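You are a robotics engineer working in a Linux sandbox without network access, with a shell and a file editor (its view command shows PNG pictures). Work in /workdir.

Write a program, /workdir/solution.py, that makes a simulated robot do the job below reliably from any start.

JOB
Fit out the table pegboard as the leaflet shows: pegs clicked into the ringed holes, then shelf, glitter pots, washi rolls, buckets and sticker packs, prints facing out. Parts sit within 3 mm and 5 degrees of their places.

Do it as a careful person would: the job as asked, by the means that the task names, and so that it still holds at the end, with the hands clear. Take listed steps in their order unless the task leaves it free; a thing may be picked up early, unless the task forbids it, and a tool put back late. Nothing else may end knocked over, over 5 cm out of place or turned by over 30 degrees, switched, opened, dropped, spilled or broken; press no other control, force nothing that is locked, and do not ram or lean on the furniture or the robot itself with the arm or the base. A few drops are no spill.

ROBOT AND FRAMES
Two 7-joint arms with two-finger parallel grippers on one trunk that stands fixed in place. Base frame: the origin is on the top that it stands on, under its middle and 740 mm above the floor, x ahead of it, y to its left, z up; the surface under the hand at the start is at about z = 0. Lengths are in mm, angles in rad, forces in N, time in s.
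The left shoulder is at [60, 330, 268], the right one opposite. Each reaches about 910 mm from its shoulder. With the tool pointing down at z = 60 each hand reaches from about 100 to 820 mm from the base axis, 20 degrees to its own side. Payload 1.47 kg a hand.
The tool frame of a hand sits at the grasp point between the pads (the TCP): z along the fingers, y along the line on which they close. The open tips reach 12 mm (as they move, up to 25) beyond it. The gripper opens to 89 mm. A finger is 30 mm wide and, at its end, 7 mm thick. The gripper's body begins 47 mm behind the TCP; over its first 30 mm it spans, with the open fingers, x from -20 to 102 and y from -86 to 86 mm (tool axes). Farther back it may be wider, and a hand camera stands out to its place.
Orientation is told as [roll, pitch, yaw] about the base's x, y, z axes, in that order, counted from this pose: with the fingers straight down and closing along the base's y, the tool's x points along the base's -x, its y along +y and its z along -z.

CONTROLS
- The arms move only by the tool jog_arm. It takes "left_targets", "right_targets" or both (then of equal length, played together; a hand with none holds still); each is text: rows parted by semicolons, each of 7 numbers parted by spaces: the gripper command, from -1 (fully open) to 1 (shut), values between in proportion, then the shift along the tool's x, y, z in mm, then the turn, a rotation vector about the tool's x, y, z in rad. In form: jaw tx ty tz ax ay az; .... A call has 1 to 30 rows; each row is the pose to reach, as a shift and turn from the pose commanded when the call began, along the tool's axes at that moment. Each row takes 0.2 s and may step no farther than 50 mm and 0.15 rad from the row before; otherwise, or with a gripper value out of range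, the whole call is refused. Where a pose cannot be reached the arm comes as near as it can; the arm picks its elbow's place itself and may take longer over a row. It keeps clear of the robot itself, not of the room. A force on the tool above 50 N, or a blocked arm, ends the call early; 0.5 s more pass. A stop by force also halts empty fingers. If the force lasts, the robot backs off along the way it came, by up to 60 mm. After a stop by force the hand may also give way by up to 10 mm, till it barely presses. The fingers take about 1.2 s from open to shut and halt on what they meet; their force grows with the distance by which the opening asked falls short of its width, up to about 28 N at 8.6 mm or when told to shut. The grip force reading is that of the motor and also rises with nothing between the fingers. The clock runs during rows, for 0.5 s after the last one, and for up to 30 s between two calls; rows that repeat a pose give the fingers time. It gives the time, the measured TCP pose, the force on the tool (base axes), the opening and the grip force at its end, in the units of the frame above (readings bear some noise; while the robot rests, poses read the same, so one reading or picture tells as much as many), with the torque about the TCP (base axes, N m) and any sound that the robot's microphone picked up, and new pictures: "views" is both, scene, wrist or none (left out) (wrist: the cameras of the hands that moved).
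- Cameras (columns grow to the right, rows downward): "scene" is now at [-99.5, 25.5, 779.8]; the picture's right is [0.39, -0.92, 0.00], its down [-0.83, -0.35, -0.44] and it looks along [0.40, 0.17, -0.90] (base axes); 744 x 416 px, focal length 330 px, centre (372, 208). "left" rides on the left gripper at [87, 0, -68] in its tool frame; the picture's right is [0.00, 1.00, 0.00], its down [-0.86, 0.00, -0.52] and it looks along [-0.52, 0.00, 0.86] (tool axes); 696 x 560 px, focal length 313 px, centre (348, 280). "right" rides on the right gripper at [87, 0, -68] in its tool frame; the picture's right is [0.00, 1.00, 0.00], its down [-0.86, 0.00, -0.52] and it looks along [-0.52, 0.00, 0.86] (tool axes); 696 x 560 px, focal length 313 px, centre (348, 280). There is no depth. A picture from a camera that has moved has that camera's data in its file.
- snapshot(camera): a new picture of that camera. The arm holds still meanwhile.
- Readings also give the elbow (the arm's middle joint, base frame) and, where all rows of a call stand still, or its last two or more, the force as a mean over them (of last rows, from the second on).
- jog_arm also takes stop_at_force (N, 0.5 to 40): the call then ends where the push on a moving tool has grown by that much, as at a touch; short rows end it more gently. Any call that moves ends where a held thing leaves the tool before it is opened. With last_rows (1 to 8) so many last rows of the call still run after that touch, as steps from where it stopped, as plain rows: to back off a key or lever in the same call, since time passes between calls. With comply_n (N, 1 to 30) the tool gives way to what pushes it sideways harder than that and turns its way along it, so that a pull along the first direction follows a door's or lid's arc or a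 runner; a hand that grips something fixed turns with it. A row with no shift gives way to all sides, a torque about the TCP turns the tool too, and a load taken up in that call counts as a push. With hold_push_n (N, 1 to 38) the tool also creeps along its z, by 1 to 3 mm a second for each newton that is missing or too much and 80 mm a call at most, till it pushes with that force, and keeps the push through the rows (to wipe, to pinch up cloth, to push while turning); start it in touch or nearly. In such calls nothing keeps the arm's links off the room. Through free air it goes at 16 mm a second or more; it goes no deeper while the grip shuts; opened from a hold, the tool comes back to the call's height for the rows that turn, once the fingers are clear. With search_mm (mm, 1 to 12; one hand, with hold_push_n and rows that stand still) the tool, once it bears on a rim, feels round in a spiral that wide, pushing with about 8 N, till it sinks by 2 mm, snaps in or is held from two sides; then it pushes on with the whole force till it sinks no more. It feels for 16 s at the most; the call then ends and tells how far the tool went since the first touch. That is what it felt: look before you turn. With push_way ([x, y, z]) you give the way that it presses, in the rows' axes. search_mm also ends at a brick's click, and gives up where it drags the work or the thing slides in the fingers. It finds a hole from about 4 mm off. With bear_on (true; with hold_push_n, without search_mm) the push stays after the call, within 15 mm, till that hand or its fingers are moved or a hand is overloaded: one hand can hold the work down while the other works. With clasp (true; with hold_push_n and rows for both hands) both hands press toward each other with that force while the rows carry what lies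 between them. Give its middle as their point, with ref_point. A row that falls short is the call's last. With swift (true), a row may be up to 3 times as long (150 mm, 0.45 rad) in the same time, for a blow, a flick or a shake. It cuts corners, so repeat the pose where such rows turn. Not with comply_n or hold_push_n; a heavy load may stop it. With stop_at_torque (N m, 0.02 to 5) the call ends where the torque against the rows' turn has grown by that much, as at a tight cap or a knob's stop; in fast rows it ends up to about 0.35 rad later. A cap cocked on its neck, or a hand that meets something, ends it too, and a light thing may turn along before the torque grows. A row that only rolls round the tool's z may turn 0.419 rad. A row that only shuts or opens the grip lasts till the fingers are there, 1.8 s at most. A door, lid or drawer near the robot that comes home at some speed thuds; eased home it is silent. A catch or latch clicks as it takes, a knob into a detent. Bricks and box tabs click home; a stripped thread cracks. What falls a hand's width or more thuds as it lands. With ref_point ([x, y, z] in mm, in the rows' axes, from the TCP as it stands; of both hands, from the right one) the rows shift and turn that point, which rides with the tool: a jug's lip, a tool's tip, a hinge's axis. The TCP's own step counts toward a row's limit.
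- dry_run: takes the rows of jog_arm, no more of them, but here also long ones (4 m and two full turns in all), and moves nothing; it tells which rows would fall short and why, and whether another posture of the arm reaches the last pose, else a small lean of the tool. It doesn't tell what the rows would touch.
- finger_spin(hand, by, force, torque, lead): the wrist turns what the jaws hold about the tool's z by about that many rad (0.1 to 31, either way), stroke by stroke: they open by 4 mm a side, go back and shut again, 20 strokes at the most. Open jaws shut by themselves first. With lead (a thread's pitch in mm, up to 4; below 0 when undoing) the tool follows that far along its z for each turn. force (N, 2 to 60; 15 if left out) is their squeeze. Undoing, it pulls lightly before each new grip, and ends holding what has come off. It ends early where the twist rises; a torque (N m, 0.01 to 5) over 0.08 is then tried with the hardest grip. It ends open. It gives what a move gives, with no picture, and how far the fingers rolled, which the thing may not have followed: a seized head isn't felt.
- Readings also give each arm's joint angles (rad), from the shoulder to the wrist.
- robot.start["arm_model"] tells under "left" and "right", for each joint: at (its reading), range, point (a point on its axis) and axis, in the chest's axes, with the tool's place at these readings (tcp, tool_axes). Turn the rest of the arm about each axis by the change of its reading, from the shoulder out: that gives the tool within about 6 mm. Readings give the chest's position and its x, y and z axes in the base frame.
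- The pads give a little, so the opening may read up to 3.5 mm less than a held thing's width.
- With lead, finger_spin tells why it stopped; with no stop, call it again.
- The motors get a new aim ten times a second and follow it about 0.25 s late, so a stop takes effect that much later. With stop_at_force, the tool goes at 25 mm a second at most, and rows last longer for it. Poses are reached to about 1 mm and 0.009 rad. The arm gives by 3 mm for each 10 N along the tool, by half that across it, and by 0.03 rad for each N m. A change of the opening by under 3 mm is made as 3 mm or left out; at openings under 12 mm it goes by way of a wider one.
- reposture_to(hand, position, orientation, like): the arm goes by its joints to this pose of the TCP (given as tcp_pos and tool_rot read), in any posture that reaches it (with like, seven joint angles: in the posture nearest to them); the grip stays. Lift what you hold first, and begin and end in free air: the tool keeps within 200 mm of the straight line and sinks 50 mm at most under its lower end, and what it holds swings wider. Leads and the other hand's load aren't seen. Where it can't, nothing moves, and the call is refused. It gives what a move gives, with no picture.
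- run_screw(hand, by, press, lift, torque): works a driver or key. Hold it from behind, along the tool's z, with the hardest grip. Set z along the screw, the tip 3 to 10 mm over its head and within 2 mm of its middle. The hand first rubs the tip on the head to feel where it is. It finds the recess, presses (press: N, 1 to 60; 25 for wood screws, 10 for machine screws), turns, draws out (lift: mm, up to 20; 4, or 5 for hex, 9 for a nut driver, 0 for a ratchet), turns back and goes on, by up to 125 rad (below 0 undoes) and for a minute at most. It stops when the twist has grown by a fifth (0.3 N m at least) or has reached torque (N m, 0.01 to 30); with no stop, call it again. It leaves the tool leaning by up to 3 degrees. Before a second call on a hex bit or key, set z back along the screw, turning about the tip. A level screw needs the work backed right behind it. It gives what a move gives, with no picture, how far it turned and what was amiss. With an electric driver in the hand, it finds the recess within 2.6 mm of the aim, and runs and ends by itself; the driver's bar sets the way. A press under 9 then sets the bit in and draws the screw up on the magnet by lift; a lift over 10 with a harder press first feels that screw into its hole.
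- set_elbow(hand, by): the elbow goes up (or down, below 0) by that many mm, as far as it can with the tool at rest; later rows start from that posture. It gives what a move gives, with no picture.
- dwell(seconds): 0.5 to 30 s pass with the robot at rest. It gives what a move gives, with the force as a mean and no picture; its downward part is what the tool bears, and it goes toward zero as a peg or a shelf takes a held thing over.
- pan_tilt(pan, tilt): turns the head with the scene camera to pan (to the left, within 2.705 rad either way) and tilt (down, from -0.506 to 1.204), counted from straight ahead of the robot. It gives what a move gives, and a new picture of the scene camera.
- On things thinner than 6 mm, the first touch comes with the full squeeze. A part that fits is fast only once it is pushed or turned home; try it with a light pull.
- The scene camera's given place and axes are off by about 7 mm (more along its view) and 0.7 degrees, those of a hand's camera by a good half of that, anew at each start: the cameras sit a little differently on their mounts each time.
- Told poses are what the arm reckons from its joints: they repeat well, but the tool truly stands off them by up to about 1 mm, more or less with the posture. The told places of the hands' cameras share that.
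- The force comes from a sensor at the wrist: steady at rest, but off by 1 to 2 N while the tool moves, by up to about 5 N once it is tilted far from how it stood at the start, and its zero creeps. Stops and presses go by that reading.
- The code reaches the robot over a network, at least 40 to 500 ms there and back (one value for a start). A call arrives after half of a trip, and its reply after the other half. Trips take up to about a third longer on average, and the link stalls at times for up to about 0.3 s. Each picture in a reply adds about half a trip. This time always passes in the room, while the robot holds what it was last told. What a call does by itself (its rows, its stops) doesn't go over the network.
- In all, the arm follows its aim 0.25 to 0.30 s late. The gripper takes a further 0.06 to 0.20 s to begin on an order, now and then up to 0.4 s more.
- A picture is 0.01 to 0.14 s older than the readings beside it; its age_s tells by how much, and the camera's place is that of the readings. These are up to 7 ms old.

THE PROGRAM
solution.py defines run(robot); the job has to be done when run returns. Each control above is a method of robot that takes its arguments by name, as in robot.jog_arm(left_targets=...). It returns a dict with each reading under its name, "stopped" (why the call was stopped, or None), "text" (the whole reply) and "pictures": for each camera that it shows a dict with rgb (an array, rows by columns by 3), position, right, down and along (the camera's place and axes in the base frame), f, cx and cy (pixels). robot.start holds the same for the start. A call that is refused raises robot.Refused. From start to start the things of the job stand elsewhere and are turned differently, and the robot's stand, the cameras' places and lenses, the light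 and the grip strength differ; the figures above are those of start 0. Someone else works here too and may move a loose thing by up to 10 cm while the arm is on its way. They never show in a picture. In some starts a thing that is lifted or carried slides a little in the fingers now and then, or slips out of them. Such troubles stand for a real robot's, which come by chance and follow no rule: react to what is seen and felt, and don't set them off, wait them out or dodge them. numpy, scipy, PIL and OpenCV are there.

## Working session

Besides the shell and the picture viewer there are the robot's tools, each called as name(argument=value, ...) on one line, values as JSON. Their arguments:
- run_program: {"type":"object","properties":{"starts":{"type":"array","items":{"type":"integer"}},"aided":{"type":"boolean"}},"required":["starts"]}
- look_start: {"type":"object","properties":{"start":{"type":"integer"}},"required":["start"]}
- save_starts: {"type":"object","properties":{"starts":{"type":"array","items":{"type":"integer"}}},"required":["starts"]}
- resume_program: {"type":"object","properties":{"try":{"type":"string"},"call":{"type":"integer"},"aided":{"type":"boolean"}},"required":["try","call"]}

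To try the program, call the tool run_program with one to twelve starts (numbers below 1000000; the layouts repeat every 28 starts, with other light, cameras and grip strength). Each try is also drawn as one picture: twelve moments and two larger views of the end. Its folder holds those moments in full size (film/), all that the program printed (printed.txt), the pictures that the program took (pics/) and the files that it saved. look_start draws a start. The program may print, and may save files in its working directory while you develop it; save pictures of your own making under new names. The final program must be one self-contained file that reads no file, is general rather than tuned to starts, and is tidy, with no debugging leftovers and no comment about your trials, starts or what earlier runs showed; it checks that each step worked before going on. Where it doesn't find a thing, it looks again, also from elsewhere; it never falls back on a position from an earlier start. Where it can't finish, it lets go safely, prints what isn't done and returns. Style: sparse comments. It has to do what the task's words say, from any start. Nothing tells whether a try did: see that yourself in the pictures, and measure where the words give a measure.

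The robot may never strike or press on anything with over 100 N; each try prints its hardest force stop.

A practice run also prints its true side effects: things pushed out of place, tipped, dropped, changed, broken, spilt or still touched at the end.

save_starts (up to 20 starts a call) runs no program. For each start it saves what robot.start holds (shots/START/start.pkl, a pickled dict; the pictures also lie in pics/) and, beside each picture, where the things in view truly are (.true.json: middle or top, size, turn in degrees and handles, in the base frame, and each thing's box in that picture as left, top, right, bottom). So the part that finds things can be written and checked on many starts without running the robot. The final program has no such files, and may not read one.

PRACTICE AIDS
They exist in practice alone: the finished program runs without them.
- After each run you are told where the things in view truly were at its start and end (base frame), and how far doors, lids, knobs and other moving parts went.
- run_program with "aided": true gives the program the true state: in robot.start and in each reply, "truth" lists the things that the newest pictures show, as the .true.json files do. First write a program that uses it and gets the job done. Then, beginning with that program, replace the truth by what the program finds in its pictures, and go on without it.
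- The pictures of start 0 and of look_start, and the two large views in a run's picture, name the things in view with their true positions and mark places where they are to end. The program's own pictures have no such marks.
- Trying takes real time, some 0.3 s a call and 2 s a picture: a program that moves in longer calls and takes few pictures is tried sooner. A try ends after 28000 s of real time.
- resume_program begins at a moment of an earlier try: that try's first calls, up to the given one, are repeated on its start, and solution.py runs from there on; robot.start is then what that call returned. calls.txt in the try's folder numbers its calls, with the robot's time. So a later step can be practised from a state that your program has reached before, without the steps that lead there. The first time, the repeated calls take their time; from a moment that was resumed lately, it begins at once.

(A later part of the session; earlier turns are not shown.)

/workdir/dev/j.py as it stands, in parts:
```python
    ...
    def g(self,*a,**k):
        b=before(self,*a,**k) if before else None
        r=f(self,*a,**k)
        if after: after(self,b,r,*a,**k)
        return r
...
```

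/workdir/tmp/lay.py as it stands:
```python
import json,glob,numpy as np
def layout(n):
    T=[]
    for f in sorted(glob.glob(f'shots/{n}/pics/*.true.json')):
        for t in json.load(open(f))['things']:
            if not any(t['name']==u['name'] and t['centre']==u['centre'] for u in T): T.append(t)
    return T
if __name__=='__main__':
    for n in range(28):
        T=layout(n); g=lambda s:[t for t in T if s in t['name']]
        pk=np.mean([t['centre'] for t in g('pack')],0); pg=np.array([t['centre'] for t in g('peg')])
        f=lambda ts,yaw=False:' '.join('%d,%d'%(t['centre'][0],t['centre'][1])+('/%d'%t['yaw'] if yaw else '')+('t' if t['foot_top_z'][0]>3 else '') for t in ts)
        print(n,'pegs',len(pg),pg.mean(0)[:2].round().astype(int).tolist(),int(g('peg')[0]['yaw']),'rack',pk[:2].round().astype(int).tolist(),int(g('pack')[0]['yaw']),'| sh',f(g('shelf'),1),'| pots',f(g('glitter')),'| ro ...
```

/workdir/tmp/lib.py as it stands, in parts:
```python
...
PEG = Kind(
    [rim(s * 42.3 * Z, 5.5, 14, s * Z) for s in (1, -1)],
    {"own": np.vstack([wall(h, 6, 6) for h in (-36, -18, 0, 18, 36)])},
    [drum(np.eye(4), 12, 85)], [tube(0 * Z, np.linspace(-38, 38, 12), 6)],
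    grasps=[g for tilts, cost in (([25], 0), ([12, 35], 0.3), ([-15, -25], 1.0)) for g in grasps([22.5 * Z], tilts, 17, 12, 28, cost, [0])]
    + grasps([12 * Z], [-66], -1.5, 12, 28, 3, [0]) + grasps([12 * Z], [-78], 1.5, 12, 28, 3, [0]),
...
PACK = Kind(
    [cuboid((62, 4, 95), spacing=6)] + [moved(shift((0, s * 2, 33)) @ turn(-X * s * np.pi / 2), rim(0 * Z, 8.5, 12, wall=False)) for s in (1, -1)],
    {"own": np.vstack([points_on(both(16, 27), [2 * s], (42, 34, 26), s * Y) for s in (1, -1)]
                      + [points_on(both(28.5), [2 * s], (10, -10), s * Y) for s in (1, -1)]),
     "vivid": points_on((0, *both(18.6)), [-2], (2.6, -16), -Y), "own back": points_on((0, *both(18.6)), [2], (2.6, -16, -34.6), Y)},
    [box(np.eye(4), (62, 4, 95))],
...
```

```bash
cd /workdir && cat parts/30_rig.py
```

```text
# ---------------------------------------------------------------- moving

LEVEL_TOOL = np.diag([-1.0, 1.0, -1.0])
COLUMN = {h: drum(shift(SHOULDER[h] * (1, 1, 0) + 165 * Z), 128, 330) for h in HANDS}
TRUNK = [drum(shift(150 * Z), 96, 300), box(shift((-85, 0, 530)), (230, 90, 660))]
TABLE = box(shift(-100 * Z), (4000, 4000, 200))
CLUTTER = box(shift(-50 * Z), (4000, 4000, 200))
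PARK = {h: np.array([1.3 * SIDE[h], -0.15, 0, 1.55, 0, 1.7, 0]) * JOINT_SIGN[h] for h in HANDS}
JOINT_COST = np.array([1.0, 1.2, 0.9, 0.8, 0.6, 0.7, 0.35])
JOINT_SPREAD = np.array([1.0, 0.8, 1.0, 0.8, 1.2, 1.0, 1.2])
JOINT_RANGE = np.maximum(JOINT_LOW + 0.12, [-9, -9, -9, 0.75, -9, -9, -9]), JOINT_HIGH - 0.12
ROOM, TIGHT, STRIDE, TWIST = 20.0, 14.0, 36.0, 0.12
BUMP = 10.0
NO_LOAD = np.zeros((0, 4))
HAND_KEEP_OUT, CAMERA_KEEP_OUT = np.array([[[0, 0, -130, 90.0]], [[92, 0, -78, 88.0]]])
HAND_BULK = np.array([[0, 0, -10, 25], [0, 0, -90, 55], [92, 0, -78, 30], [0, 0, -170, 60], [0, 0, -247, 70]], float)
Move = namedtuple("Move", "cost hand index path first last")


class Rig:
    """The robot together with a model of the room; plans and makes moves that keep clear."""

    def __init__(self, robot):
        self.robot = robot
        self.now = robot.start
        self.solids = {"floors": [TABLE]}
        self.asked = dict.fromkeys(HANDS, FULL_OPEN)
        self.load = dict.fromkeys(HANDS, NO_LOAD)
        self.over_table = None
        self.random = np.random.default_rng(0)
        self.clicks = 0

    def call(self, control, **arguments):
        try:
            reply = getattr(self.robot, control)(**arguments)
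        except self.robot.Refused as refusal:
            raise Refusal(f"{control} was refused: {refusal}") from None
        self.now = {**self.now, **reply}
        self.clicks += "heard: snap" in reply.get("text", "")
        return reply

    def tool(self, hand):
        T = shift(self.now[hand + "_tcp_pos"])
        T[:3, :3] = Rotation.from_euler("xyz", self.now[hand + "_tool_rot"]).as_matrix() @ LEVEL_TOOL
        return T

    def joints(self, hand):
        return np.array(self.now[hand + "_joint angles"])

    def opening(self, hand):
        return self.now[hand + "_opening"]

    def force(self, hand):
        return np.array(self.now[hand + "_contact_force"])

    def room(self, ignore=()):
        return [solid for name, group in self.solids.items() if name not in ignore for solid in group]

    def tool_balls(self, hand):
        return np.vstack([hand_balls(self.opening(hand)), self.load[hand]])

    def body(self, hand, q=None, balls=None):
        F = links(hand, self.joints(hand) if q is None else q)
        return np.vstack(arm_balls(F) + [placed(F[3], self.tool_balls(hand) if balls is None else balls)])

    def barred(self, hand, q=None, balls=None):
        """The room that an arm denies the other: the controller keeps a wide berth of the upper arm, which ends at the elbow."""
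        q = self.joints(hand) if q is None else q
        return np.vstack([self.body(hand, q, balls), placed(links(hand, q)[0], KEEP_OUT)])

    def hand_room(self, poses, balls, ignore=()):
        """Clearance of the hand at each pose; it may come close to what things stand on."""
        balls = placed(np.asarray(poses), balls)
        room = clearance(balls, self.room((*ignore, "floors")) + TRUNK + list(COLUMN.values()))
        return np.where(clearance(balls, self.solids["floors"]) > 0.4, room, -50)

    def arm_room(self, hand, Q, balls, other=None):
        """Clearance of the links from the room, and of the whole arm from the rest of the robot and from singular postures."""
        F = links(hand, Q)
        upper, fore, wrist = arm_balls(F)
        tool = placed(F[3], balls)
        lower = np.concatenate([fore[..., 2:, :], wrist], -2)
        whole = np.concatenate([upper[..., 2:, :], fore, wrist], -2)
        least = np.minimum(clearance(whole, self.room() + TRUNK + [COLUMN[OTHER[hand]]]), clearance(fore, [CLUTTER]))
        least = np.minimum(least, np.minimum(clearance(lower, [COLUMN[hand]]) + 12, (nimbleness(hand, Q) - 0.03) * 600))
        least = np.minimum(least, clearance(placed(F[3], HAND_KEEP_OUT), [COLUMN[hand]]))
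        least = np.minimum(least, ball_gap(np.concatenate([wrist, tool[..., ::2, :]], -2), upper) + 5)
        least = np.minimum(least, ball_gap(tool[..., ::2, :], fore[..., :4, :]) + 10)
        other = self.barred(OTHER[hand]) if other is None else other
        mine = np.concatenate([whole, tool], -2)
        flat = mine.reshape(-1, 4)
        near = ((other[:, :3] > flat[:, :3].min(0) - 240) & (other[:, :3] < flat[:, :3].max(0) + 240)).all(1)
        if near.any():
            least = np.minimum(least, ball_gap(mine, other[near]) - 5)
        return np.minimum(least, ball_gap(placed(F[3], CAMERA_KEEP_OUT), other[-1:]))

    @staticmethod
    def strain(hand, Q, near):
        """How awkward each posture is, and how far from the posture near."""
        nimble, elbow = nimbleness(hand, Q), links(hand, Q)[1][:, 2, 3]
        return (0.35 * abs(Q - near) @ JOINT_COST + 6 * np.maximum(0.45 - joint_room(Q), 0) + 30 * np.maximum(0.08 - nimble, 0)
                + np.maximum(480 - elbow, 0) / 120 + 0.6 * np.maximum(abs(Q[:, [0, 2, 4]]) - 1.7, 0).sum(1))

    def posture(self, hand, path, balls, near, other=None):
        """(cost, first posture, last posture) of the best way for the arm to take the tool along a path."""
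        path = line(path, 18, 0.1)
        Q = postures(hand, path[-1])
        if not len(Q):
            return None
        cost = self.strain(hand, Q, near)
        order = np.argsort(cost)[:40]
        room = self.arm_room(hand, Q[order], balls, other)
        order, room = order[room > 5], room[room > 5]
        if not len(order):
            return None
        cost = cost[order] + np.maximum(30 - room, 0) / 20
        best = np.argsort(cost)[:8]
        tracks, ok = follow(hand, Q[order[best]], path[::-1])
        ways = [(c + 6 * max(0.3 - joint_room(track).min(), 0) + 60 * max(0.07 - nimbleness(hand, track).min(), 0), track)
                for c, track in zip(cost[best][ok[:, -1]], tracks[ok[:, -1]])]
        ways.sort(key=lambda way: way[0])
        return next(((c, track[-1], track[0]) for c, track in ways if self.arm_room(hand, track, balls, other).min() > 5), None)

    def rate(self, hand, paths, balls, margin, ignore=(), near=None, costs=0.0, other=None):
        """For each tool path what its tightness costs, and a guess of its whole cost; infinite where it won't do."""
        near = self.joints(hand) if near is None else near
        reach = norm(paths[..., :3, 3] - 247 * paths[..., :3, 2] - SHOULDER[hand], axis=-1)
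        index = np.flatnonzero(((reach < 730) & (reach > 140)).all(1))
        tight, guess = np.full((2, len(paths)), np.inf)
        if len(index):
            room = self.hand_room(paths[index], balls, ignore).min(1)
            if other is not None:
                room[ball_gap(placed(paths[index, 0], HAND_BULK), other) < 0] = -50
            tight[index] = np.where(room > margin, np.maximum(margin + 11 - room, 0) / 6 + np.maximum(3 - room, 0), np.inf)
        tight += costs
        for n in np.argsort(tight + np.maximum(reach.max(1) - 520, 0) / 100)[:min(70, np.isfinite(tight).sum())]:
            Q = postures(hand, paths[n, len(paths[n]) // 2], 30)
            if len(Q):
                guess[n] = tight[n] + self.strain(hand, Q, near).min()
        return tight, guess

    def choose(self, hand, paths, balls, margin, ignore=(), near=None, costs=0.0, other=None, tries=5):
        """The best of several tool paths: clear of the room and easy on the arm."""
        paths, near = np.asarray(paths), self.joints(hand) if near is None else near
        other = self.barred(OTHER[hand]) if other is None else other
        tight, guess = self.rate(hand, paths, balls, margin, ignore, near, costs, other)
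        best, failures = None, 0
        for n in np.argsort(guess)[:np.isfinite(guess).sum()]:
            if failures > tries or best and guess[n] > best.cost - 0.15:
                break
            found = self.hand_room(line(paths[n]), balls, ignore).min() > margin and self.posture(hand, paths[n], balls, near, other)
            if not found:
                failures += 1
            elif best is None or tight[n] + found[0] < best.cost:
                best = Move(tight[n] + found[0], hand, n, paths[n], *found[1:])
        return best

    def can_follow(self, hand, path, balls=None, margin=0):
        track, ok = follow(hand, self.joints(hand)[None], line([self.tool(hand)] + list(path), 9))
        return bool(ok[0, -1]) and self.arm_room(hand, track[0], self.tool_balls(hand) if balls is None else balls).min() > margin

    def route(self, hand, goal):
        """A way to the posture goal; a load is carried low and over the table, if it can be."""
        for leeway in (0, 90, 1000) if len(self.load[hand]) else (1000,):
            way = self.connect(hand, goal, leeway)
            if way is not None:
                return way
        raise Trouble("no clear way for the arm")

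    def connect(self, hand, goal, leeway):
        """A short clear way through joint space, in small steps: two trees grow from its ends till they meet."""
        start, balls, other = self.joints(hand), self.tool_balls(hand), self.barred(OTHER[hand])
        solids = self.room() + TRUNK + list(COLUMN.values())
        ends = links(hand, np.array([start, goal]))[3]
        corners = np.vstack([ends[:, :3, 3] - 25, ends[:, :3, 3] + (25, 25, 70), self.over_table])

        def room(Q):
            T = links(hand, Q)[3]
            least = np.minimum(clearance(placed(T, balls), solids), self.arm_room(hand, Q, balls, other) + 10)
            inside = (T[:, :3, 3] > corners.min(0) - leeway) & (T[:, :3, 3] < corners.max(0) + leeway)
            return np.where(inside.all(1), least, -50)

        at_ends = np.minimum(room(np.array([start, goal])), ROOM) - 2
        grain = 0.05 if at_ends.min() > 10 else 0.025

        def reach(a, b):
            """The last clear posture on the line from a to b."""
            Q = np.linspace(a, b, int(abs(a - b) @ JOINT_COST / grain) + 2)
            need = np.minimum(ROOM, np.minimum(at_ends[0] + 25 * abs(Q - start) @ JOINT_COST, at_ends[1] + 25 * abs(Q - goal) @ JOINT_COST))
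            for first in range(1, len(Q), 16):
                clear = room(Q[first:first + 16]) >= need[first:first + 16]
                if not clear.all():
                    return Q[max(first + np.argmin(clear) - 3, 0)]
            return b

        def grow(tree, target):
            branch = tree[np.argmin(norm((np.array([branch[-1] for branch in tree]) - target) * JOINT_COST, axis=1))]
            tree.append(branch + [reach(branch[-1], target)])
            return tree[-1][-1]

        trees = [[[start]], [[goal]]]
        for tree, T in zip(trees, ends):
            for way in (Z, -T[:3, 2], Z - X, -X):
                track, ok = follow(hand, tree[0], [shift(unit(way) * d) @ T for d in range(25, 175, 25)])
                for q in track[ok][1::2]:
                    grow(tree, q)
        for n in range(400 if leeway > 100 else 200):
            target = start + (goal - start) * self.random.random() + self.random.normal(0, min(0.2 + n / 60, 1.1), 7) * JOINT_SPREAD
            node = grow(trees[n % 2], np.clip(target, *JOINT_RANGE)) if n else start
            if grow(trees[1 - n % 2], node) is node:
                break
        else:
            return None
        way = (trees[0][-1] if n else [start]) + trees[1][-1][::-1]
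        for _ in range(40 * (len(way) > 2)):
            marks = np.r_[0, np.cumsum(norm(np.diff(way, axis=0) * JOINT_COST, axis=1))]
            cut = np.sort(np.clip(self.random.uniform(-0.2, 1.2, 2), 0, 1)) * marks[-1]
            a, b = np.array([np.interp(cut, marks, joint) for joint in np.transpose(way)]).T
            if norm((a - b) * JOINT_COST) < cut[1] - cut[0] - 0.05 and reach(a, b) is b:
                way = [q for q, m in zip(way, marks) if m < cut[0]] + [a, b] + [q for q, m in zip(way, marks) if m > cut[1]]
        return np.vstack([self.steps(hand, a, b) for a, b in zip(way, way[1:]) if abs(a - b).max() > 1e-6] or [goal[None]])

    @staticmethod
    def steps(hand, a, b):
        T = links(hand, np.linspace(a, b, 13))[3]
        distance, angle = np.max([gap(A, B) for A, B in zip(T, T[1:])], 0) * 12
        return np.linspace(a, b, int(max(distance / STRIDE, angle / TWIST, abs(a - b).max() / 0.16)) + 2)[1:]

    def swing_elbow(self, hand, q):
        T = links(hand, q)[3]
        with warnings.catch_warnings():
            warnings.simplefilter("ignore")
            orientation = Rotation.from_matrix(T[:3, :3] @ LEVEL_TOOL).as_euler("xyz")
        self.call("reposture_to", hand=hand, position=T[:3, 3].tolist(), orientation=orientation.tolist(), like=q.tolist())

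    def travel(self, hand, goal, end=None):
        """To the posture goal. The tool goes by rows; where the elbow strays from the plan it is set right."""
        balls, way, troubles = self.tool_balls(hand), self.route(hand, goal), 0
        while len(way):
            path = links(hand, way)[3]
            track, ok = (v[0] for v in follow(hand, self.joints(hand)[None], path))
            stray = unlike(hand, track, way)
            ok &= (stray < 0.55) & (self.arm_room(hand, track, balls) > np.minimum(self.arm_room(hand, way, balls) - 4, 8))
            count = len(way) if ok.all() else int(np.argmin(ok))
            arrives = count == len(way) and stray[-1] < 0.25
            if count and not arrives:
                space = clearance(placed(path[:count], balls), self.room())
                count = int(np.argmax(np.minimum(space, 90) + 200 * stray[:count])) + 1
            if count == len(way) and end is not None:
                path[-1] = end
            if count:
                self.glide(hand, path[:count], 2 * arrives)
            if arrives:
                break
            try:
                self.swing_elbow(hand, way[max(count - 1, 0)])
                self.expect(hand, path[max(count - 1, 0)])
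                astray = unlike(hand, self.joints(hand), way[max(count - 1, 0)]) > 0.3
            except Refusal:
                astray = True
            troubles += astray
            if troubles > 3:
                raise Trouble(f"the {hand} arm does not take the posture")
            way = self.route(hand, goal) if astray else way[max(count, 1):]

    def glide(self, hand, path, rest):
        """Takes the tool along a path, briskly in the open and by feel where it is tight; it backs off from what it meets."""
        poses = np.array([self.tool(hand), *path])
        space = clearance(placed(poses, self.tool_balls(hand)), self.room())
        tight = np.minimum(space[:-1], space[1:]) < TIGHT
        for leg in np.split(np.arange(len(path)), np.flatnonzero(np.diff(tight)) + 1):
            pace = dict(step=15, stop_at_force=BUMP) if tight[leg[0]] else dict(step=STRIDE + 5)
            stopped = self.jog(hand, path[leg], rest=rest * (leg[-1] == len(path) - 1), **pace)
            if stopped or norm(self.force(hand)) > BUMP + 3 or gap(self.tool(hand), path[leg[-1]])[0] > 20:
                if len(self.load[hand]) and "left the tool" in str(stopped):
                    break
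                passed = np.argmin([distance + 100 * angle for distance, angle in map(partial(gap, self.tool(hand)), poses)])
                self.jog(hand, poses[max(passed - 2, 0):max(passed, 1)][::-1], step=10)
                raise Trouble(f"the {hand} arm met something")
        self.expect(hand, path[-1])

    def expect(self, hand, T):
        if not self.now["stopped"] and 4 < gap(self.tool(hand), T)[0] < 20:
            self.jog(hand, [T], step=15, rest=1)
        distance, angle = gap(self.tool(hand), T)
        if self.now["stopped"] or distance > 6 or angle > 0.06:
            raise Trouble(f"the {hand} arm did not get through ({self.now['stopped']})")

    def parked(self, hand):
        return unlike(hand, self.joints(hand), PARK[hand]) < 0.35

    def park(self, hand):
        if not self.parked(hand):
            self.travel(hand, np.r_[PARK[hand][:6], np.clip(self.joints(hand)[6], -2.2, 2.2)])

    def make_way(self, hand):
        """Parks the other arm, and this one first if it blocks that."""
        try:
            self.park(OTHER[hand])
        except Trouble:
            self.park(hand)
            self.park(OTHER[hand])

    def jog(self, hand, path=(), opening=None, step=25.0, rest=0, **options):
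        """Take the tool along straight lines through the poses of path, then rest for some rows."""
        if opening is not None:
            self.asked[hand] = float(np.clip(opening, 0, FULL_OPEN))
        jaw = 1 - 2 * self.asked[hand] / FULL_OPEN
        base = self.tool(hand)
        poses = list(line([base] + list(path), step, TWIST + 0.02)[1:])
        if poses and step > 20:
            poses.insert(-1, blend(([base] + poses)[-2], poses[-1], 0.75))
        poses += (poses[-1:] or [base]) * max(rest, 0 if poses else 1)
        while poses:
            part, poses = [inv(base) @ T for T in poses[:30]], poses[30:]
            rows = ";".join(" ".join(f"{v:.4f}" for v in (jaw, *T[:3, 3], *rotvec_of(T))) for T in part)
            self.call("jog_arm", **{hand + "_targets": rows}, **options)
            base = base @ part[-1]
            if self.now["stopped"] or gap(self.tool(hand), base)[0] > 20:
                break
        return self.now["stopped"]

    def come_to_rest(self):
        for _ in range(4):
            before = [self.tool(hand) for hand in HANDS]
            self.call("dwell", seconds=0.5)
            if all(d < 0.25 and a < 0.0025 for d, a in map(gap, before, map(self.tool, HANDS))):
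                break
```

```bash
cd /workdir && cat dev/common.py dev/j.py dev/short.py dev/drop.py; cat tmp/sv.py; ls runs | tail -25; grep -l "w85\|85.0" runs/02[67]*/log.txt 2>/dev/null | head
```

```text
# ================= dev helpers
import time as _time, pickle as _pickle
np.set_printoptions(suppress=True, precision=2, linewidth=170)
def truth(rig, name, near=None):
    ts = [t for t in rig.truths if name in t['name']]
    return ts if near is None else min(ts, key=lambda t: norm(np.array(t['centre']) - near))
LOG=open('log.txt','w')
_call = Rig.call
def _logged(self, control, **a):
    try:
        r = _call(self, control, **a)
    except Trouble as e:
        LOG.write(f'!! {e} {a}\n'); raise
    if 'truth' in r and r['truth']:
        self.truths = r['truth']['things'] if isinstance(r['truth'], dict) else r['truth']
    self.calls = getattr(self, 'calls', 0) + 1
    notes=[l for l in r.get('text','').split('\n') if not l.startswith(('time','left_','right_','chest','head pan','truth','left joints','right joints')) and l.strip()]
    LOG.write(f"#{self.calls} {control} { {k:(v if 'targets' not in k else v.count(';')+1) for k,v in a.items()} } t={r.get('time')} {notes} "+' '.join(f"{h[0]}:{r[h+'_tcp_pos']} F{r[h+'_contact_force']} w{r[h+'_opening']} q{r[h+'_joint angles']}" for h in HANDS if 'time' in r and (h==a.get('hand') or h+'_targets' in a))+'\n'); LOG.flush()
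    h = a.get('hand') or ('left' if 'left_targets' in a else 'right' if 'right_targets' in a else None)
    if h and VERBOSE and 'time' in r:
        extra = {k: v for k, v in r.items() if k not in self.robot.start and k not in ('truth', 'pictures') and 'allow a turn' not in k}
        dq = np.round(abs(self.joints(h) - a['like']).max(), 2) if 'like' in a else ''
        print(f"   #{self.calls} {r['time']:.0f}s {control[:4]} {h[0]} {r[h+'_tcp_pos']} F{r[h+'_contact_force']} w{r[h+'_opening']} g{r[h+'_grasp_force']} {dq} {r['stopped'] or ''} {extra or ''}")
    return r
Rig.call = _logged
VERBOSE = True
SHOTS=[]
_view=Eyes.view
def _kept(self,camera,picture=None):
    v=_view(self,camera,picture); r=self.rig
    v.n=len(SHOTS)
    SHOTS.append(dict(camera=camera,told=v.told,f=v.f,centre=v.centre,now={k:x for k,x in r.now.items() if k not in('pictures','truth','text')},truth=getattr(r,'truths',None),call=getattr(r,'calls',0),tag=TAG[0]))
    return v
TAG=['']
Eyes.view=_kept
def dump(eyes,**more): _pickle.dump(dict(shots=SHOTS,mount=eyes.mount,white=eyes.white,board=eyes.board,told=eyes.told,**more),open('shots.pkl','wb'))


_expect=Rig.expect
def _exp(self,hand,T):
    try: _expect(self,hand,T)
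    except Trouble as e:
        print('   !!',e,np.round(gap(self.tool(hand),T),3),'call',self.calls)
        raise
Rig.expect=_exp
Rig.calls=0
VERBOSE=False
import traceback as _tb, os as _os
def true_of(rig,part,near):
    key={PEG:'peg',POT:str(part.colour)+' glitter',ROLL:str(part.colour)+' dotted',BUCKET:str(part.colour)+' mini',PACK:part.name.split()[0]+' sticker',SHELF:'shelf'}.get(part.kind,'zzz')
    ts=[t for t in getattr(rig,'truths',[]) if key in t['name']]
    return min(ts,key=lambda t:norm(np.array(t['centre'])-near[:3,3])) if ts else None
def vs(rig,part,pose):
    if pose is None: return 'nopose'
    t=true_of(rig,part,pose)
    return 'no truth' if not t else '-' if part.kind is PEG and norm(pose[:3,3]-t['centre'])>25 else f"est-true {(pose[:3,3]-t['centre']).round(1)} yaw {t['yaw']:.0f} tilt {t['tilt']}"
def say(*a):
    LOG.write('>>> '+' '.join(map(str,a))+'\n'); LOG.flush()
ATTRS=('pose','last_seen','socket','fallen','hung','done','misses','mends','searches','slides','troubles','doubted')
def state(job):
    s=job.stock
    return dict(calls=job.rig.calls,mount=dict(job.eyes.mount),white=dict(job.eyes.white),sightings=list(job.eyes.sightings),board=job.eyes.board,told=job.eyes.told,asked=dict(job.rig.asked),
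        failed=list(job.planner.failed),things=[{a:getattr(t,a) for a in ATTRS} for t in [*s.trays,*s.parts]],
        hold=job.hold and (job.hold.hand,job.hold.part.name,tuple(job.hold.grasp)))
STATES={}
def restore(job,st):
    s=job.stock; e=job.eyes; e.mount=st['mount']; e.white=st['white']; e.told=st['told']; e.sightings=st['sightings']; e.put_board(st['board']); job.rig.asked=st['asked']; job.planner.failed=st['failed']
    for t,d in zip([*s.trays,*s.parts],st['things']): t.__dict__.update(d)
    for t,d in zip([*s.trays,*s.parts],st['things']): s.note(t,d['pose'])
    if st['hold']: job.keep(st['hold'][0],[p for p in s.parts if p.name==st['hold'][1]][0],Grasp(*st['hold'][2]))
def wrap_method(cls,name,after=None,before=None):
    f=getattr(cls,name)
    def g(self,*a,**k):
        b=before(self,*a,**k) if before else None
        r=f(self,*a,**k)
        if after: after(self,b,r,*a,**k)
        return r
    setattr(cls,name,g)
def six(T): return np.r_[T[:3,3],rotvec_of(T)/DEG].round(1)
def mark(views,**k):
    for v in views: SHOTS[v.n].setdefault('marks',[]).append({**k,'views':[u.n for u in views],'poses':[u.pose for u in views]})
def vn(views): return 'v'+','.join(f'{v.n}{v.camera[0]}' for v in views)
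LAST=[0]
_relocate=relocate
def relocate(*a,**k):
    r=_relocate(*a,**k); LAST[0]=r[0]; return r
_locate=locate
def locate(*a,**k):
    r=_locate(*a,**k); LAST[0]=r[0][0] if r else 0; return r
def lk(j,p,pose,v): return likeness(p.kind,p.colour,pose[None],v,True,j.stock.hiders(p))[0]
wrap_method(Stock,'confirm',before=lambda s,p,v:p.pose,after=lambda s,b,r,p,v:(say(f'  confirm {vn(v)} {r} L{LAST[0]:.2f} moved',(p.pose[:3,3]-b[:3,3]).round(1),vs(s.rig,p,p.pose)),mark(v,what='confirm',name=p.name,pose=p.pose,prior=b)))
wrap_method(Stock,'find',before=lambda s,t,*a:t.pose,after=lambda s,b,r,t,v,*a:(say(f'  find {t.name} {vn(v)} {r} L{LAST[0]:.2f}',None if t.pose is None else six(t.pose),'was',None if b is None else b[:3,3].round(),vs(s.rig,t,t.pose)),r and mark(v,what='find',name=t.name,pose=t.pose)))
wrap_method(Stock,'seek',before=lambda s,t:say(f'  SEEK {t.name} #{s.rig.calls} fallen {t.fallen} near',t.last_seen))
wrap_method(Job,'measure',before=lambda j,v,e:(j.hold.grasp.pose,inv(e)@j.held_pose()),after=lambda j,b,r,v,e:(say(f'  measure {vn(v)} L{lk(j,j.hold.part,inv(e)@j.held_pose(),v):.2f} slide',six(inv(j.hold.grasp.pose)@b[0])[[0,2,4]] if 0 else np.r_[(inv(j.hold.grasp.pose)-inv(b[0]))[:3,3],rotvec_of(inv(j.hold.grasp.pose)@b[0])/DEG].round(1),'arm',(apply(e,b[1][:3,3])-b[1][:3,3]).round(1),'w',j.rig.opening(j.hold.hand),vs(j.rig,j.hold.part,inv(e)@j.held_pose())),mark(v,what='measure',name=j.hold.part.name,pose=inv(e)@j.held_pose(),prior=b[1],tool=inv(e)@j.rig.tool(j.hold.hand))))
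wrap_method(Job,'slid',after=lambda j,b,r,v,e:(say(f'  slid {vn([v])} {r} L{LAST[0]:.2f} arm',(apply(e,j.held_pose()[:3,3])-j.held_pose()[:3,3]).round(1),vs(j.rig,j.hold.part,inv(e)@j.held_pose())),mark([v],what='slid',name=j.hold.part.name,pose=inv(e)@j.held_pose())))
wrap_method(Job,'peck',before=lambda j,h,*g:j.rig.calls,after=lambda j,b,r,h,*g:say('  peck',(j.rig.calls-b-2)//2,(j.rig.tool(h)[:3,3]-g[-1][:3,3]).round(1),j.rig.force(h)))
wrap_method(Job,'check',before=lambda j,p,v:p.pose,after=lambda j,b,r,p,v:(say(f'  check {p.name} {vn(v)} {r} L{LAST[0]:.2f} done {p.done} off',np.r_[(p.pose-j.stock.goal(p))[:3,3],rotvec_of(p.pose@inv(j.stock.goal(p)))/DEG].round(1),vs(j.rig,p,p.pose)),mark(v,what='check',name=p.name,pose=p.pose,prior=b)))
wrap_method(Job,'feel',after=lambda j,b,r,h,path,*a:r and say(f'  feel stopped #{j.rig.calls}',str(j.rig.now['stopped'])[:70],(j.rig.tool(h)[:3,3]-path[-1][:3,3]).round(1),j.rig.force(h)))
wrap_method(Job,'seat',before=lambda j,*a:j.rig.clicks,after=lambda j,b,r,h,_,g:say('  seat',j.rig.clicks-b,(j.rig.tool(h)[:3,3]-g[:3,3]).round(1),j.rig.force(h)))
wrap_method(Job,'press',after=lambda j,b,r,p,pl:say('  press',p.done,p.hung))
def _adv(j,p):
    STATES[j.rig.calls]=state(j); return _time.process_time()
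wrap_method(Job,'advance',before=_adv)
gi=lambda p,g:next((f'{n}{i}' for n,l in (('g',p.kind.grasps),('p',p.kind.pinches)) for i,x in enumerate(l) if x is g),'?')
def hs(H,l): return f"{l.merit:.2f}"+(f" {l.pose[:3,3].round()} {vs(H.stock.rig,H.part,l.pose)}" if l.merit else '')
wrap_method(Hunt,'search',after=lambda H,b,l,spot,v:say(f'   search {spot[:2].round()} {vn(v)}',hs(H,l)))
wrap_method(Hunt,'verify',after=lambda H,b,r,spot:say(f'   verify {r.merit:.2f}',None if r.pose is None else six(r.pose)))
wrap_method(Hunt,'run',before=lambda H:(_time.process_time(),H.stock.rig.now['time']),after=lambda H,b,r:say(f"   hunt cpu {_time.process_time()-b[0]:.0f} t {H.stock.rig.now['time']-b[1]:.0f} found {r is not None}"))
def _poses(s,*a): return {t.name:t.pose for t in (*s.trays,*s.parts) if t.socket is None}
def _rev(s,b,r,v,*a):
    for t in (*s.trays,*s.parts):
        p=b.get(t.name)
        if p is not None and t.pose is not None and gap(p,t.kind.aligned(t.pose,p) if t in s.parts else t.pose)[0]>3: say(f'  review {t.name} {vn(v)} moved',(t.pose-p)[:3,3].round(),vs(s.rig,t,t.pose))
wrap_method(Stock,'review',before=_poses,after=_rev)
for _n in ('pick','mend','press'): wrap_method(Job,_n,before=lambda j,p,pl,_n=_n:say(f"{_n} {p.name} t{j.rig.now['time']:.0f} #{j.rig.calls} {pl.hand} cost {pl.cost:.1f} {gi(p,pl.grasp)}"))
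for _n in ('place','hand_over','set_down'): wrap_method(Job,_n,before=lambda j,m,_n=_n:say(f" {_n} t{j.rig.now['time']:.0f} #{j.rig.calls} cost {m.cost:.1f}"))
_init=Trouble.__init__
def _tr(self,*a):
    _init(self,*a); say('  !trouble',str(a[0])[:150],_tb.extract_stack()[-2].name)
Trouble.__init__=_tr
wrap_method(Job,'recover',before=lambda j:j.hold,after=lambda j,b,r:b and not j.hold and say(f'  DROP {b.part.name} #{j.rig.calls} at',b.part.last_seen.round(),'hung',b.part.hung))
wrap_method(Stock,'survey',after=lambda s,b,r:say('survey',s.rig.now['time'],s.eyes.board[:3,3],[t.name for t in s.missing()]))
wrap_method(Job,'inspect',before=lambda j:say(f"inspect t{j.rig.now['time']:.0f} #{j.rig.calls}"))
JOBS=[]
wrap_method(Job,'__init__',after=lambda j,b,r,robot:JOBS.append(j))
if 'RESUME' in globals():
    def _i(self,rig): self.rig=rig
    Eyes.__init__=_i
    def _s(self):
        job=JOBS[0]; job.rig.calls=RESUME['calls']; job.rig.call('dwell',seconds=0.5); restore(job,RESUME)
        if job.hold: job.work_on(job.hold.part,False)
    Stock.survey=_s
_run=run
def run(robot):
    try: _run(robot)
    except Exception: print(_tb.format_exc()[-1200:]); say(_tb.format_exc())
    finally:
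        j=JOBS[0]; say('END',j.rig.now['time'],'cpu',round(_time.process_time()),'rss',__import__('resource').getrusage(0).ru_maxrss//1024,'board',j.eyes.board[:3,3].round(1),[p.name for p in j.stock.parts if not p.done]); dump(j.eyes,states=STATES)
wrap_method(Rig,'connect',before=lambda r,*a:_time.process_time(),after=lambda r,b,w,h,g,l:(w is None or _time.process_time()-b>6) and say(f'  connect {h} leeway {l} ok {w is not None} cpu {_time.process_time()-b:.0f}'))
CAP=3600
def _cap(j,p):
    if j.rig.now['time']>CAP: raise RuntimeError('time cap')
wrap_method(Job,'advance',before=_cap)

wrap_method(Job,'slide',before=lambda j,p,m:(say(f"slide {p.name} t{j.rig.now['time']:.0f} #{j.rig.calls} {m.hand} cost {m.cost:.1f} from",p.pose[:3,3].round(),'by',(m.path[2]-m.path[1])[:3,3].round(),'tool z',m.path[1][:3,2].round(2),vs(j.rig,p,p.pose))))

_R=[None]; DROPS={}; CHOSEN=[]
def _plan(j,b,r,robot):
    _R[0]=R=np.random.default_rng(int(abs(robot.start['pictures']['scene']['f']*1e4+robot.start['pictures']['scene']['position'][0]*1e3))%2**31)
    pick=lambda l:l[R.integers(len(l))]
    parts=[pick(j.stock.of(k)) for k in (ROLL,BUCKET,PACK)]
    if R.random()<.5: parts+=[j.stock.shelf,pick(j.stock.of(POT))]
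    pegs=[n for p in parts for n in p.needs if n.kind is PEG]
    CHOSEN.extend(parts+pegs)
    for p in parts+[pick(pegs),pick(pegs)]: DROPS[p.name]=int(R.random()<.55)
    say('DROPS',DROPS)
wrap_method(Job,'__init__',after=_plan)
_work=Job.work_on
Job.work_on=lambda j,p,a:_work(j,p,a) if p in CHOSEN else None
_jog=Rig.jog
def _dropjog(self,hand,path=(),opening=None,step=25.0,rest=0,**o):
    j=JOBS[0]
    if j.hold and j.hold.hand==hand and DROPS.get(j.hold.part.name)==0 and step==STRIDE+5:
        DROPS.pop(j.hold.part.name); k=int(_R[0].random()*len(path))+1; asked=self.asked[hand]
        _jog(self,hand,path[:k],step=step); _jog(self,hand,opening=j.hold.grasp.gape+25,rest=5); _jog(self,hand,opening=asked,rest=5)
        raise Trouble('dev drop')
    return _jog(self,hand,path,opening,step,rest,**o)
Rig.jog=_dropjog
CAP=3300

_put=Job.put_on
def _dropput(j,path):
    h=j.hold.hand
    if DROPS.pop(j.hold.part.name,None) is None: return _put(j,path)
    asked=j.rig.asked[h]; _jog(j.rig,h,opening=j.hold.grasp.gape+25,rest=5); _jog(j.rig,h,opening=asked,rest=5)
    raise Trouble('dev drop')
Job.put_on=_dropput
_advance=Job.advance
def _slider(j,p):
    if not j.hold and p.fallen and p.pose is not None and not p.slides and sum(q.slides for q in j.stock.parts)<2:
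        m=j.planner.sliding(p)
        if m:
            STATES[j.rig.calls]=state(j); say('forced'); return j.slide(p,m)
    return _advance(j,p)
Job.advance=_slider
_R=[None]; DROPS=set()
def _plan(j,b,r,robot):
    _R[0]=R=np.random.default_rng(int(abs(robot.start['pictures']['scene']['f']*1e4+robot.start['pictures']['scene']['position'][0]*1e3))%2**31)
    for kind,p in ((PEG,1),(SHELF,.5),(POT,.8),(ROLL,.8),(BUCKET,.8),(PACK,.8)):
        parts=j.stock.of(kind)
        if R.random()<p: DROPS.add(parts[R.integers(len(parts))].name)
    say('DROPS',DROPS)
wrap_method(Job,'__init__',after=_plan)
_jog=Rig.jog
def _dropjog(self,hand,path=(),opening=None,step=25.0,rest=0,**o):
    j=JOBS[0]
    if j.hold and j.hold.hand==hand and j.hold.part.name in DROPS and step==STRIDE+5:
        DROPS.discard(j.hold.part.name); k=int(_R[0].random()*len(path))+1; asked=self.asked[hand]
        _jog(self,hand,path[:k],step=step); _jog(self,hand,opening=j.hold.grasp.gape+25,rest=5); _jog(self,hand,opening=asked,rest=5)
        raise Trouble('dev drop')
    return _jog(self,hand,path,opening,step,rest,**o)
Rig.jog=_dropjog
CAP=4200
from dbg import *
from lay import layout
def mk(D):
    class R: start=dict(D['shots'][-1]['now'])
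    rig=Rig(R); eyes=Eyes.__new__(Eyes); eyes.rig=rig; eyes.mount=D['mount']; eyes.white=D['white']; eyes.told=D['told']; eyes.put_board(D['board']); return rig,eyes
def world(n):
    st=pickle.load(open(f'shots/{n}/start.pkl','rb'))
    class R: start=st
    rig=Rig(R); eyes=Eyes(rig); B=pickle.load(open('tmp/boards.pkl','rb'))[n]
    eyes.put_board(shift((576 if B[0,3]>551 else 526,B[1,3],100))); S=Stock(rig,eyes); L=layout(n)
    for h in HANDS: rig.now={**rig.now,h+'_joint angles':list(PARK[h])}
    pegs=[t for t in L if 'peg' in t['name']]; B=shift((*pegs[4]['centre'][:2],6))@turn(Z*(pegs[4]['yaw']-90)*DEG)
    pk=[t for t in L if 'pack' in t['name']]; c=np.mean([t['centre'] for t in pk],0); K=shift((c[0],c[1],6))@turn(Z*(pk[0]['yaw']+90)*DEG)
    S.note(S.peg_tray,B@shift((-60,-45,-6))); S.note(S.rack_tray,K@shift((-100,0,-6)))
    for t in L:
        k,c,T=kind_of(t)
        if k is not PEG: S.note([p for p in S.of(k) if p.colour==c][0],T)
    return rig,eyes,S
027_start152
027_start155
027_start158
027_start161
027_start165
028_start169
028_start171
028_start174
028_start182
028_start185
028_start188
028_start190
028_start193
028_start194
028_start195
029_start196
029_start198
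029_start200
029_start201
029_start203
029_start204
029_start205
029_start206
029_start207
029_start208
runs/026_start113/log.txt
runs/026_start115/log.txt
runs/026_start118/log.txt
runs/026_start119/log.txt
runs/026_start121/log.txt
runs/026_start123/log.txt
runs/026_start124/log.txt
runs/026_start126/log.txt
runs/026_start128/log.txt
runs/026_start133/log.txt
```

```bash
cd /workdir && for f in runs/02[6789]_*/log.txt; do grep -H -A6 -E '^>>> pick (peg [0-9]|(star|dot) pack).* p[0-9]+$' $f | grep -E '>>> (pick)' ; done | sed 's#runs/##; s#/log.txt.##' | head -60; OMP_NUM_THREADS=1 python -c "
import sys; sys.path.insert(0,'tmp')
from lib import *
print([ (i,g.width) for i,g in enumerate(PEG.pinches)][38:]); print(len(PACK.pinches),[ (i,g.width) for i,g in enumerate(PACK.pinches)][158:163])"; cat tmp/dr.py
```

```text
026_start113>>> pick dot pack t1560 #597 right cost 6.3 p165
026_start115>>> pick peg 4 t369 #142 left cost 7.6 p0
026_start115>>> pick peg 4 t507 #205 left cost 6.9 p40
026_start115>>> pick peg 4 t619 #254 left cost 7.3 p34
026_start115>>> pick peg 9 t2679 #1146 right cost 13.2 p2
026_start118>>> pick peg 2 t185 #65 left cost 7.9 p2
026_start118>>> pick peg 7 t663 #275 right cost 8.1 p26
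026_start121>>> pick peg 4 t257 #112 left cost 6.7 p8
026_start121>>> pick peg 8 t432 #189 left cost 6.1 p0
026_start121>>> pick peg 8 t489 #216 left cost 6.5 p18
026_start121>>> pick star pack t986 #455 left cost 7.9 p83
026_start123>>> pick peg 5 t261 #102 left cost 12.8 p47
026_start123>>> pick peg 5 t335 #138 right cost 15.9 p47
026_start123>>> pick peg 5 t459 #201 left cost 15.3 p47
026_start123>>> pick peg 5 t479 #211 left cost 16.8 p47
026_start123>>> pick peg 5 t1187 #520 right cost 16.1 p47
026_start123>>> pick peg 5 t1351 #590 right cost 18.7 p47
026_start123>>> pick peg 5 t1788 #784 left cost 8.4 p10
026_start123>>> pick peg 9 t2133 #945 left cost 12.8 p31
026_start123>>> pick peg 9 t2162 #958 left cost 21.3 p47
026_start123>>> pick peg 9 t2248 #1007 left cost 10.1 p43
026_start123>>> pick peg 5 t3022 #1312 left cost 11.6 p16
026_start124>>> pick peg 8 t410 #149 left cost 9.0 p17
026_start126>>> pick star pack t1865 #771 right cost 9.2 p9
026_start126>>> pick star pack t1896 #788 right cost 9.1 p41
026_start126>>> pick star pack t2007 #834 left cost 7.7 p1
026_start126>>> pick star pack t2066 #861 left cost 8.6 p1
026_start128>>> pick peg 3 t204 #79 left cost 6.7 p24
026_start133>>> pick peg 4 t237 #87 left cost 7.1 p1
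026_start133>>> pick peg 4 t412 #176 left cost 8.1 p25
026_start133>>> pick peg 6 t507 #224 left cost 9.8 p2
026_start133>>> pick peg 4 t781 #342 right cost 7.4 p32
026_start133>>> pick star pack t2105 #934 right cost 11.5 p141
026_start133>>> pick star pack t2152 #952 left cost 10.7 p101
027_start141>>> pick peg 1 t536 #229 left cost 9.5 p26
027_start141>>> pick star pack t1932 #835 left cost 14.0 p73
027_start141>>> pick star pack t1959 #850 left cost 15.1 p73
027_start141>>> pick star pack t1974 #859 left cost 16.7 p73
027_start141>>> pick star pack t1987 #868 left cost 18.7 p73
027_start141>>> pick star pack t2002 #877 left cost 20.9 p73
027_start141>>> pick star pack t2016 #887 left cost 22.7 p73
027_start141>>> pick star pack t2031 #897 left cost 24.8 p73
027_start141>>> pick star pack t2046 #907 left cost 26.9 p73
027_start141>>> pick star pack t2062 #917 left cost 29.0 p73
027_start141>>> pick star pack t2077 #927 left cost 30.7 p73
027_start141>>> pick star pack t2092 #937 left cost 33.0 p73
027_start141>>> pick star pack t2108 #947 left cost 34.8 p73
027_start141>>> pick star pack t2122 #956 left cost 36.9 p73
027_start141>>> pick star pack t2137 #966 left cost 38.7 p73
027_start144>>> pick peg 8 t615 #249 right cost 7.9 p16
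027_start144>>> pick star pack t1789 #755 right cost 10.0 p35
027_start145>>> pick dot pack t2153 #944 right cost 10.7 p45
027_start145>>> pick dot pack t2182 #955 right cost 9.7 p13
027_start147>>> pick peg 8 t608 #228 right cost 7.9 p26
027_start150>>> pick peg 7 t541 #219 left cost 7.7 p18
027_start150>>> pick star pack t2902 #1046 left cost 8.0 p5
027_start155>>> pick peg 2 t678 #264 left cost 11.1 p17
027_start155>>> pick peg 2 t695 #275 left cost 11.4 p9
027_start155>>> pick star pack t1601 #656 left cost 5.6 p160
027_start155>>> pick star pack t1679 #688 left cost 8.1 p81
[(38, 12), (39, 12), (40, 85), (41, 85), (42, 85), (43, 85), (44, 85), (45, 85), (46, 85), (47, 85), (48, 12)]
178 [(158, 62), (159, 62), (160, 4), (161, 4), (162, 4)]
# dr.py RUN: one line per drop: where, natural?, found where, picks and troubles till the next part
import sys,glob,re
for d in sorted(glob.glob(f'runs/{sys.argv[1]}_start*')):
    A=open(d+'/log.txt').read().split('\n'); L=[re.sub(r'\s+',' ',l[4:]).replace('[ ','[').strip() for l in A if l.startswith('>>>')]
    for i,l in enumerate(L):
        m=re.search(r'DROP (.*) #(\d+) at \[(.*)\] hung (\w+)',l)
        if not m: continue
        nat='dev' if any('dev drop' in k for k in L[i-3:i]) else 'NAT'
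        ev=[]
        for k in L[i+1:]:
            if k.startswith(('DROP','END','inspect')) or re.match(r'(pick|mend|press) ',k) and m[1] not in k: break
            if k.startswith('verify 0.00'): ev.append('x')
            elif k.startswith('verify '): ev.append(k[8:11]+'@'+','.join(str(round(float(x))) for x in k[13:-1].split()[:3]))
            elif k.startswith('pick'): ev.append(k.split()[-1])
            elif k.startswith('slide '): ev.append('SL')
            elif k.startswith('forced'): ev.append('f')
            elif k.startswith('mend'): ev.append('mend')
            elif k.startswith('hand_over'): ev.append('H')
            elif k.startswith('set_down'): ev.append('S')
            elif k.startswith('place'): ev.append('P')
            elif k.startswith('!trouble'): ev.append('!'+k.split()[-1])
            elif k.startswith('check '+m[1]) and 'done True' in k or k.startswith('seat 1'): ev.append('OK')
        print(d[-3:],nat,m[1],m[3].replace('.',''),'hung' if m[4]=='True' else '',' '.join(ev)[:190])
```

```bash
cd /workdir && python tmp/dr.py 026 | grep -E "peg|pack"; python tmp/dr.py 027 | grep -E "peg|pack"; python tmp/dr.py 028; python tmp/dr.py 029; grep '>>>' runs/026_start115/log.txt | grep -A14 'p40$' | cut -c1-190
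```

```text
113 dev peg 7 447 319 209  rue@380,374,25 g5 P OK
113 dev dot pack 446 -81 121  rue@478,-147,52 p165 rue@440,-76,53 !pick g7 P OK
141 dev peg 1 499 340 100  rue@470,355,16
141 dev peg 6 411 505 132  rue@410,558,15 f SL rue@410,556,13 g6 !clear_for g6 P OK
141 dev star pack 482 33 285  rue@496,59,-1 rue@495,59,2 SL rue@493,100,2 rue@493,101,2 SL rue@491,129,2 p73 !fail p73 !fail p73 !fail p73 !fail p73 !fail p73 !fail p73 !fail p73 !fail p73 !fail p73 !fail p73 !fail p73 !
144 dev peg 4 499 -240 170  rue@460,-143,6 g5 P OK
144 dev peg 8 499 -239 310  rue@538,-175,6 f SL rue@526,-186,6 p16 H P OK
144 dev star pack 442 -484 123  rue@490,-459,20 p35 H P OK
145 NAT peg 4 508 186 204  rue@347,177,6 g5 P OK
145 dev peg 7 504 234 250  rue@336,275,6 f SL rue@337,270,6 g6 H !call !call !call !call !travel !fail H P OK
145 dev peg 9 466 414 302  rue@362,608,6 g6 P OK
145 dev dot pack 498 -80 279  rue@522,-68,13 rue@524,-68,15 p45 !clear_for p13 H P OK
169 NAT peg 8 484 101 263  .72@479,233,6 g5 P OK
169 NAT shelf 327 89 219  .73@356,118,12 g26 H P OK
194 NAT peg 4 398 291 143  x x !route x x x x x !seek
194 NAT shelf 198 83 134  .69@220,102,27 g39 x x .71@220,102,27 !pick g39 x x !look !look x x !seek !route .63@221,102,27 g39 x x x x x x x !seek
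200 NAT peg 9 500 -356 324  x .69@551,-239,-2 .67@550,-238,2 p15 H !expect !fail
200 NAT peg 9 432 -261 279  .61@465,-429,11 .59@466,-431,10 !advance x x x .62@465,-432,12 !advance x x x x x x x !seek
200 NAT teal bucket 329 -46 129  .71@322,-20,32 g27 P OK
204 NAT red bucket 271 -26 71  .76@258,-1,31 g17 P !call !look mend OK
>>> pick peg 4 t507 #205 left cost 6.9 p40
>>>   confirm v42l,43l False L0.48 moved [0. 0. 0.] -
>>>   SEEK peg 4 #214 fallen True near [641.37 408.56  20.78]
>>>    search [492. 410.] v44l,45l 0.53 [479. 452.  18.] -
>>>    search [680. 410.] v44l,45l 0.00
>>>    search [624. 410.] v44l,45l 0.54 [642. 414.  35.] -
>>>    search [475. 482.] v44l,45l 0.56 [480. 445.  16.] -
>>>    search [680. 410.] v44l,45l,46l 0.42 [701. 363.  13.] -
>>>    search [732. 391.] v44l,45l,46l 0.56 [684. 420.  19.] -
>>>    search [624. 410.] v44l,45l,46l 0.53 [646. 414.  35.] -
>>>    search [581. -74.] v44l,45l,46l,47l 0.47 [595. -40.  14.] -
>>>    search [581. 154.] v44l,45l,46l,47l 0.52 [595. 117.   9.] -
>>>    search [581.  98.] v44l,45l,46l,47l 0.53 [593. 108.   9.] -
>>>    search [684. 420.] v48l,49l 0.64 [640. 407.  21.] -
>>>    verify True [639.8 406.7  21.  -12.2  82.9  13.7]Traceback (most recent call last):
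  File "/workdir/tmp/dr.py", line 13, in <module>
    elif k.startswith('verify '): ev.append(k[8:11]+'@'+','.join(str(round(float(x))) for x in k[13:-1].split()[:3]))
                                                        ~~~~~~~~^^^^^^^^^^^^^^^^^^^^^^^^^^^^^^^^^^^^^^^^^^^^^^^^^^^^
  File "/workdir/tmp/dr.py", line 13, in <genexpr>
    elif k.startswith('verify '): ev.append(k[8:11]+'@'+','.join(str(round(float(x))) for x in k[13:-1].split()[:3]))
                                                                           ~~~~~^^^
ValueError: could not convert string to float: 'Non'
Traceback (most recent call last):
  File "/workdir/tmp/dr.py", line 13, in <module>
    elif k.startswith('verify '): ev.append(k[8:11]+'@'+','.join(str(round(float(x))) for x in k[13:-1].split()[:3]))
                                                        ~~~~~~~~^^^^^^^^^^^^^^^^^^^^^^^^^^^^^^^^^^^^^^^^^^^^^^^^^^^^
  File "/workdir/tmp/dr.py", line 13, in <genexpr>
    elif k.startswith('verify '): ev.append(k[8:11]+'@'+','.join(str(round(float(x))) for x in k[13:-1].split()[:3]))
                                                                           ~~~~~^^^
ValueError: could not convert string to float: 'Non'
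```

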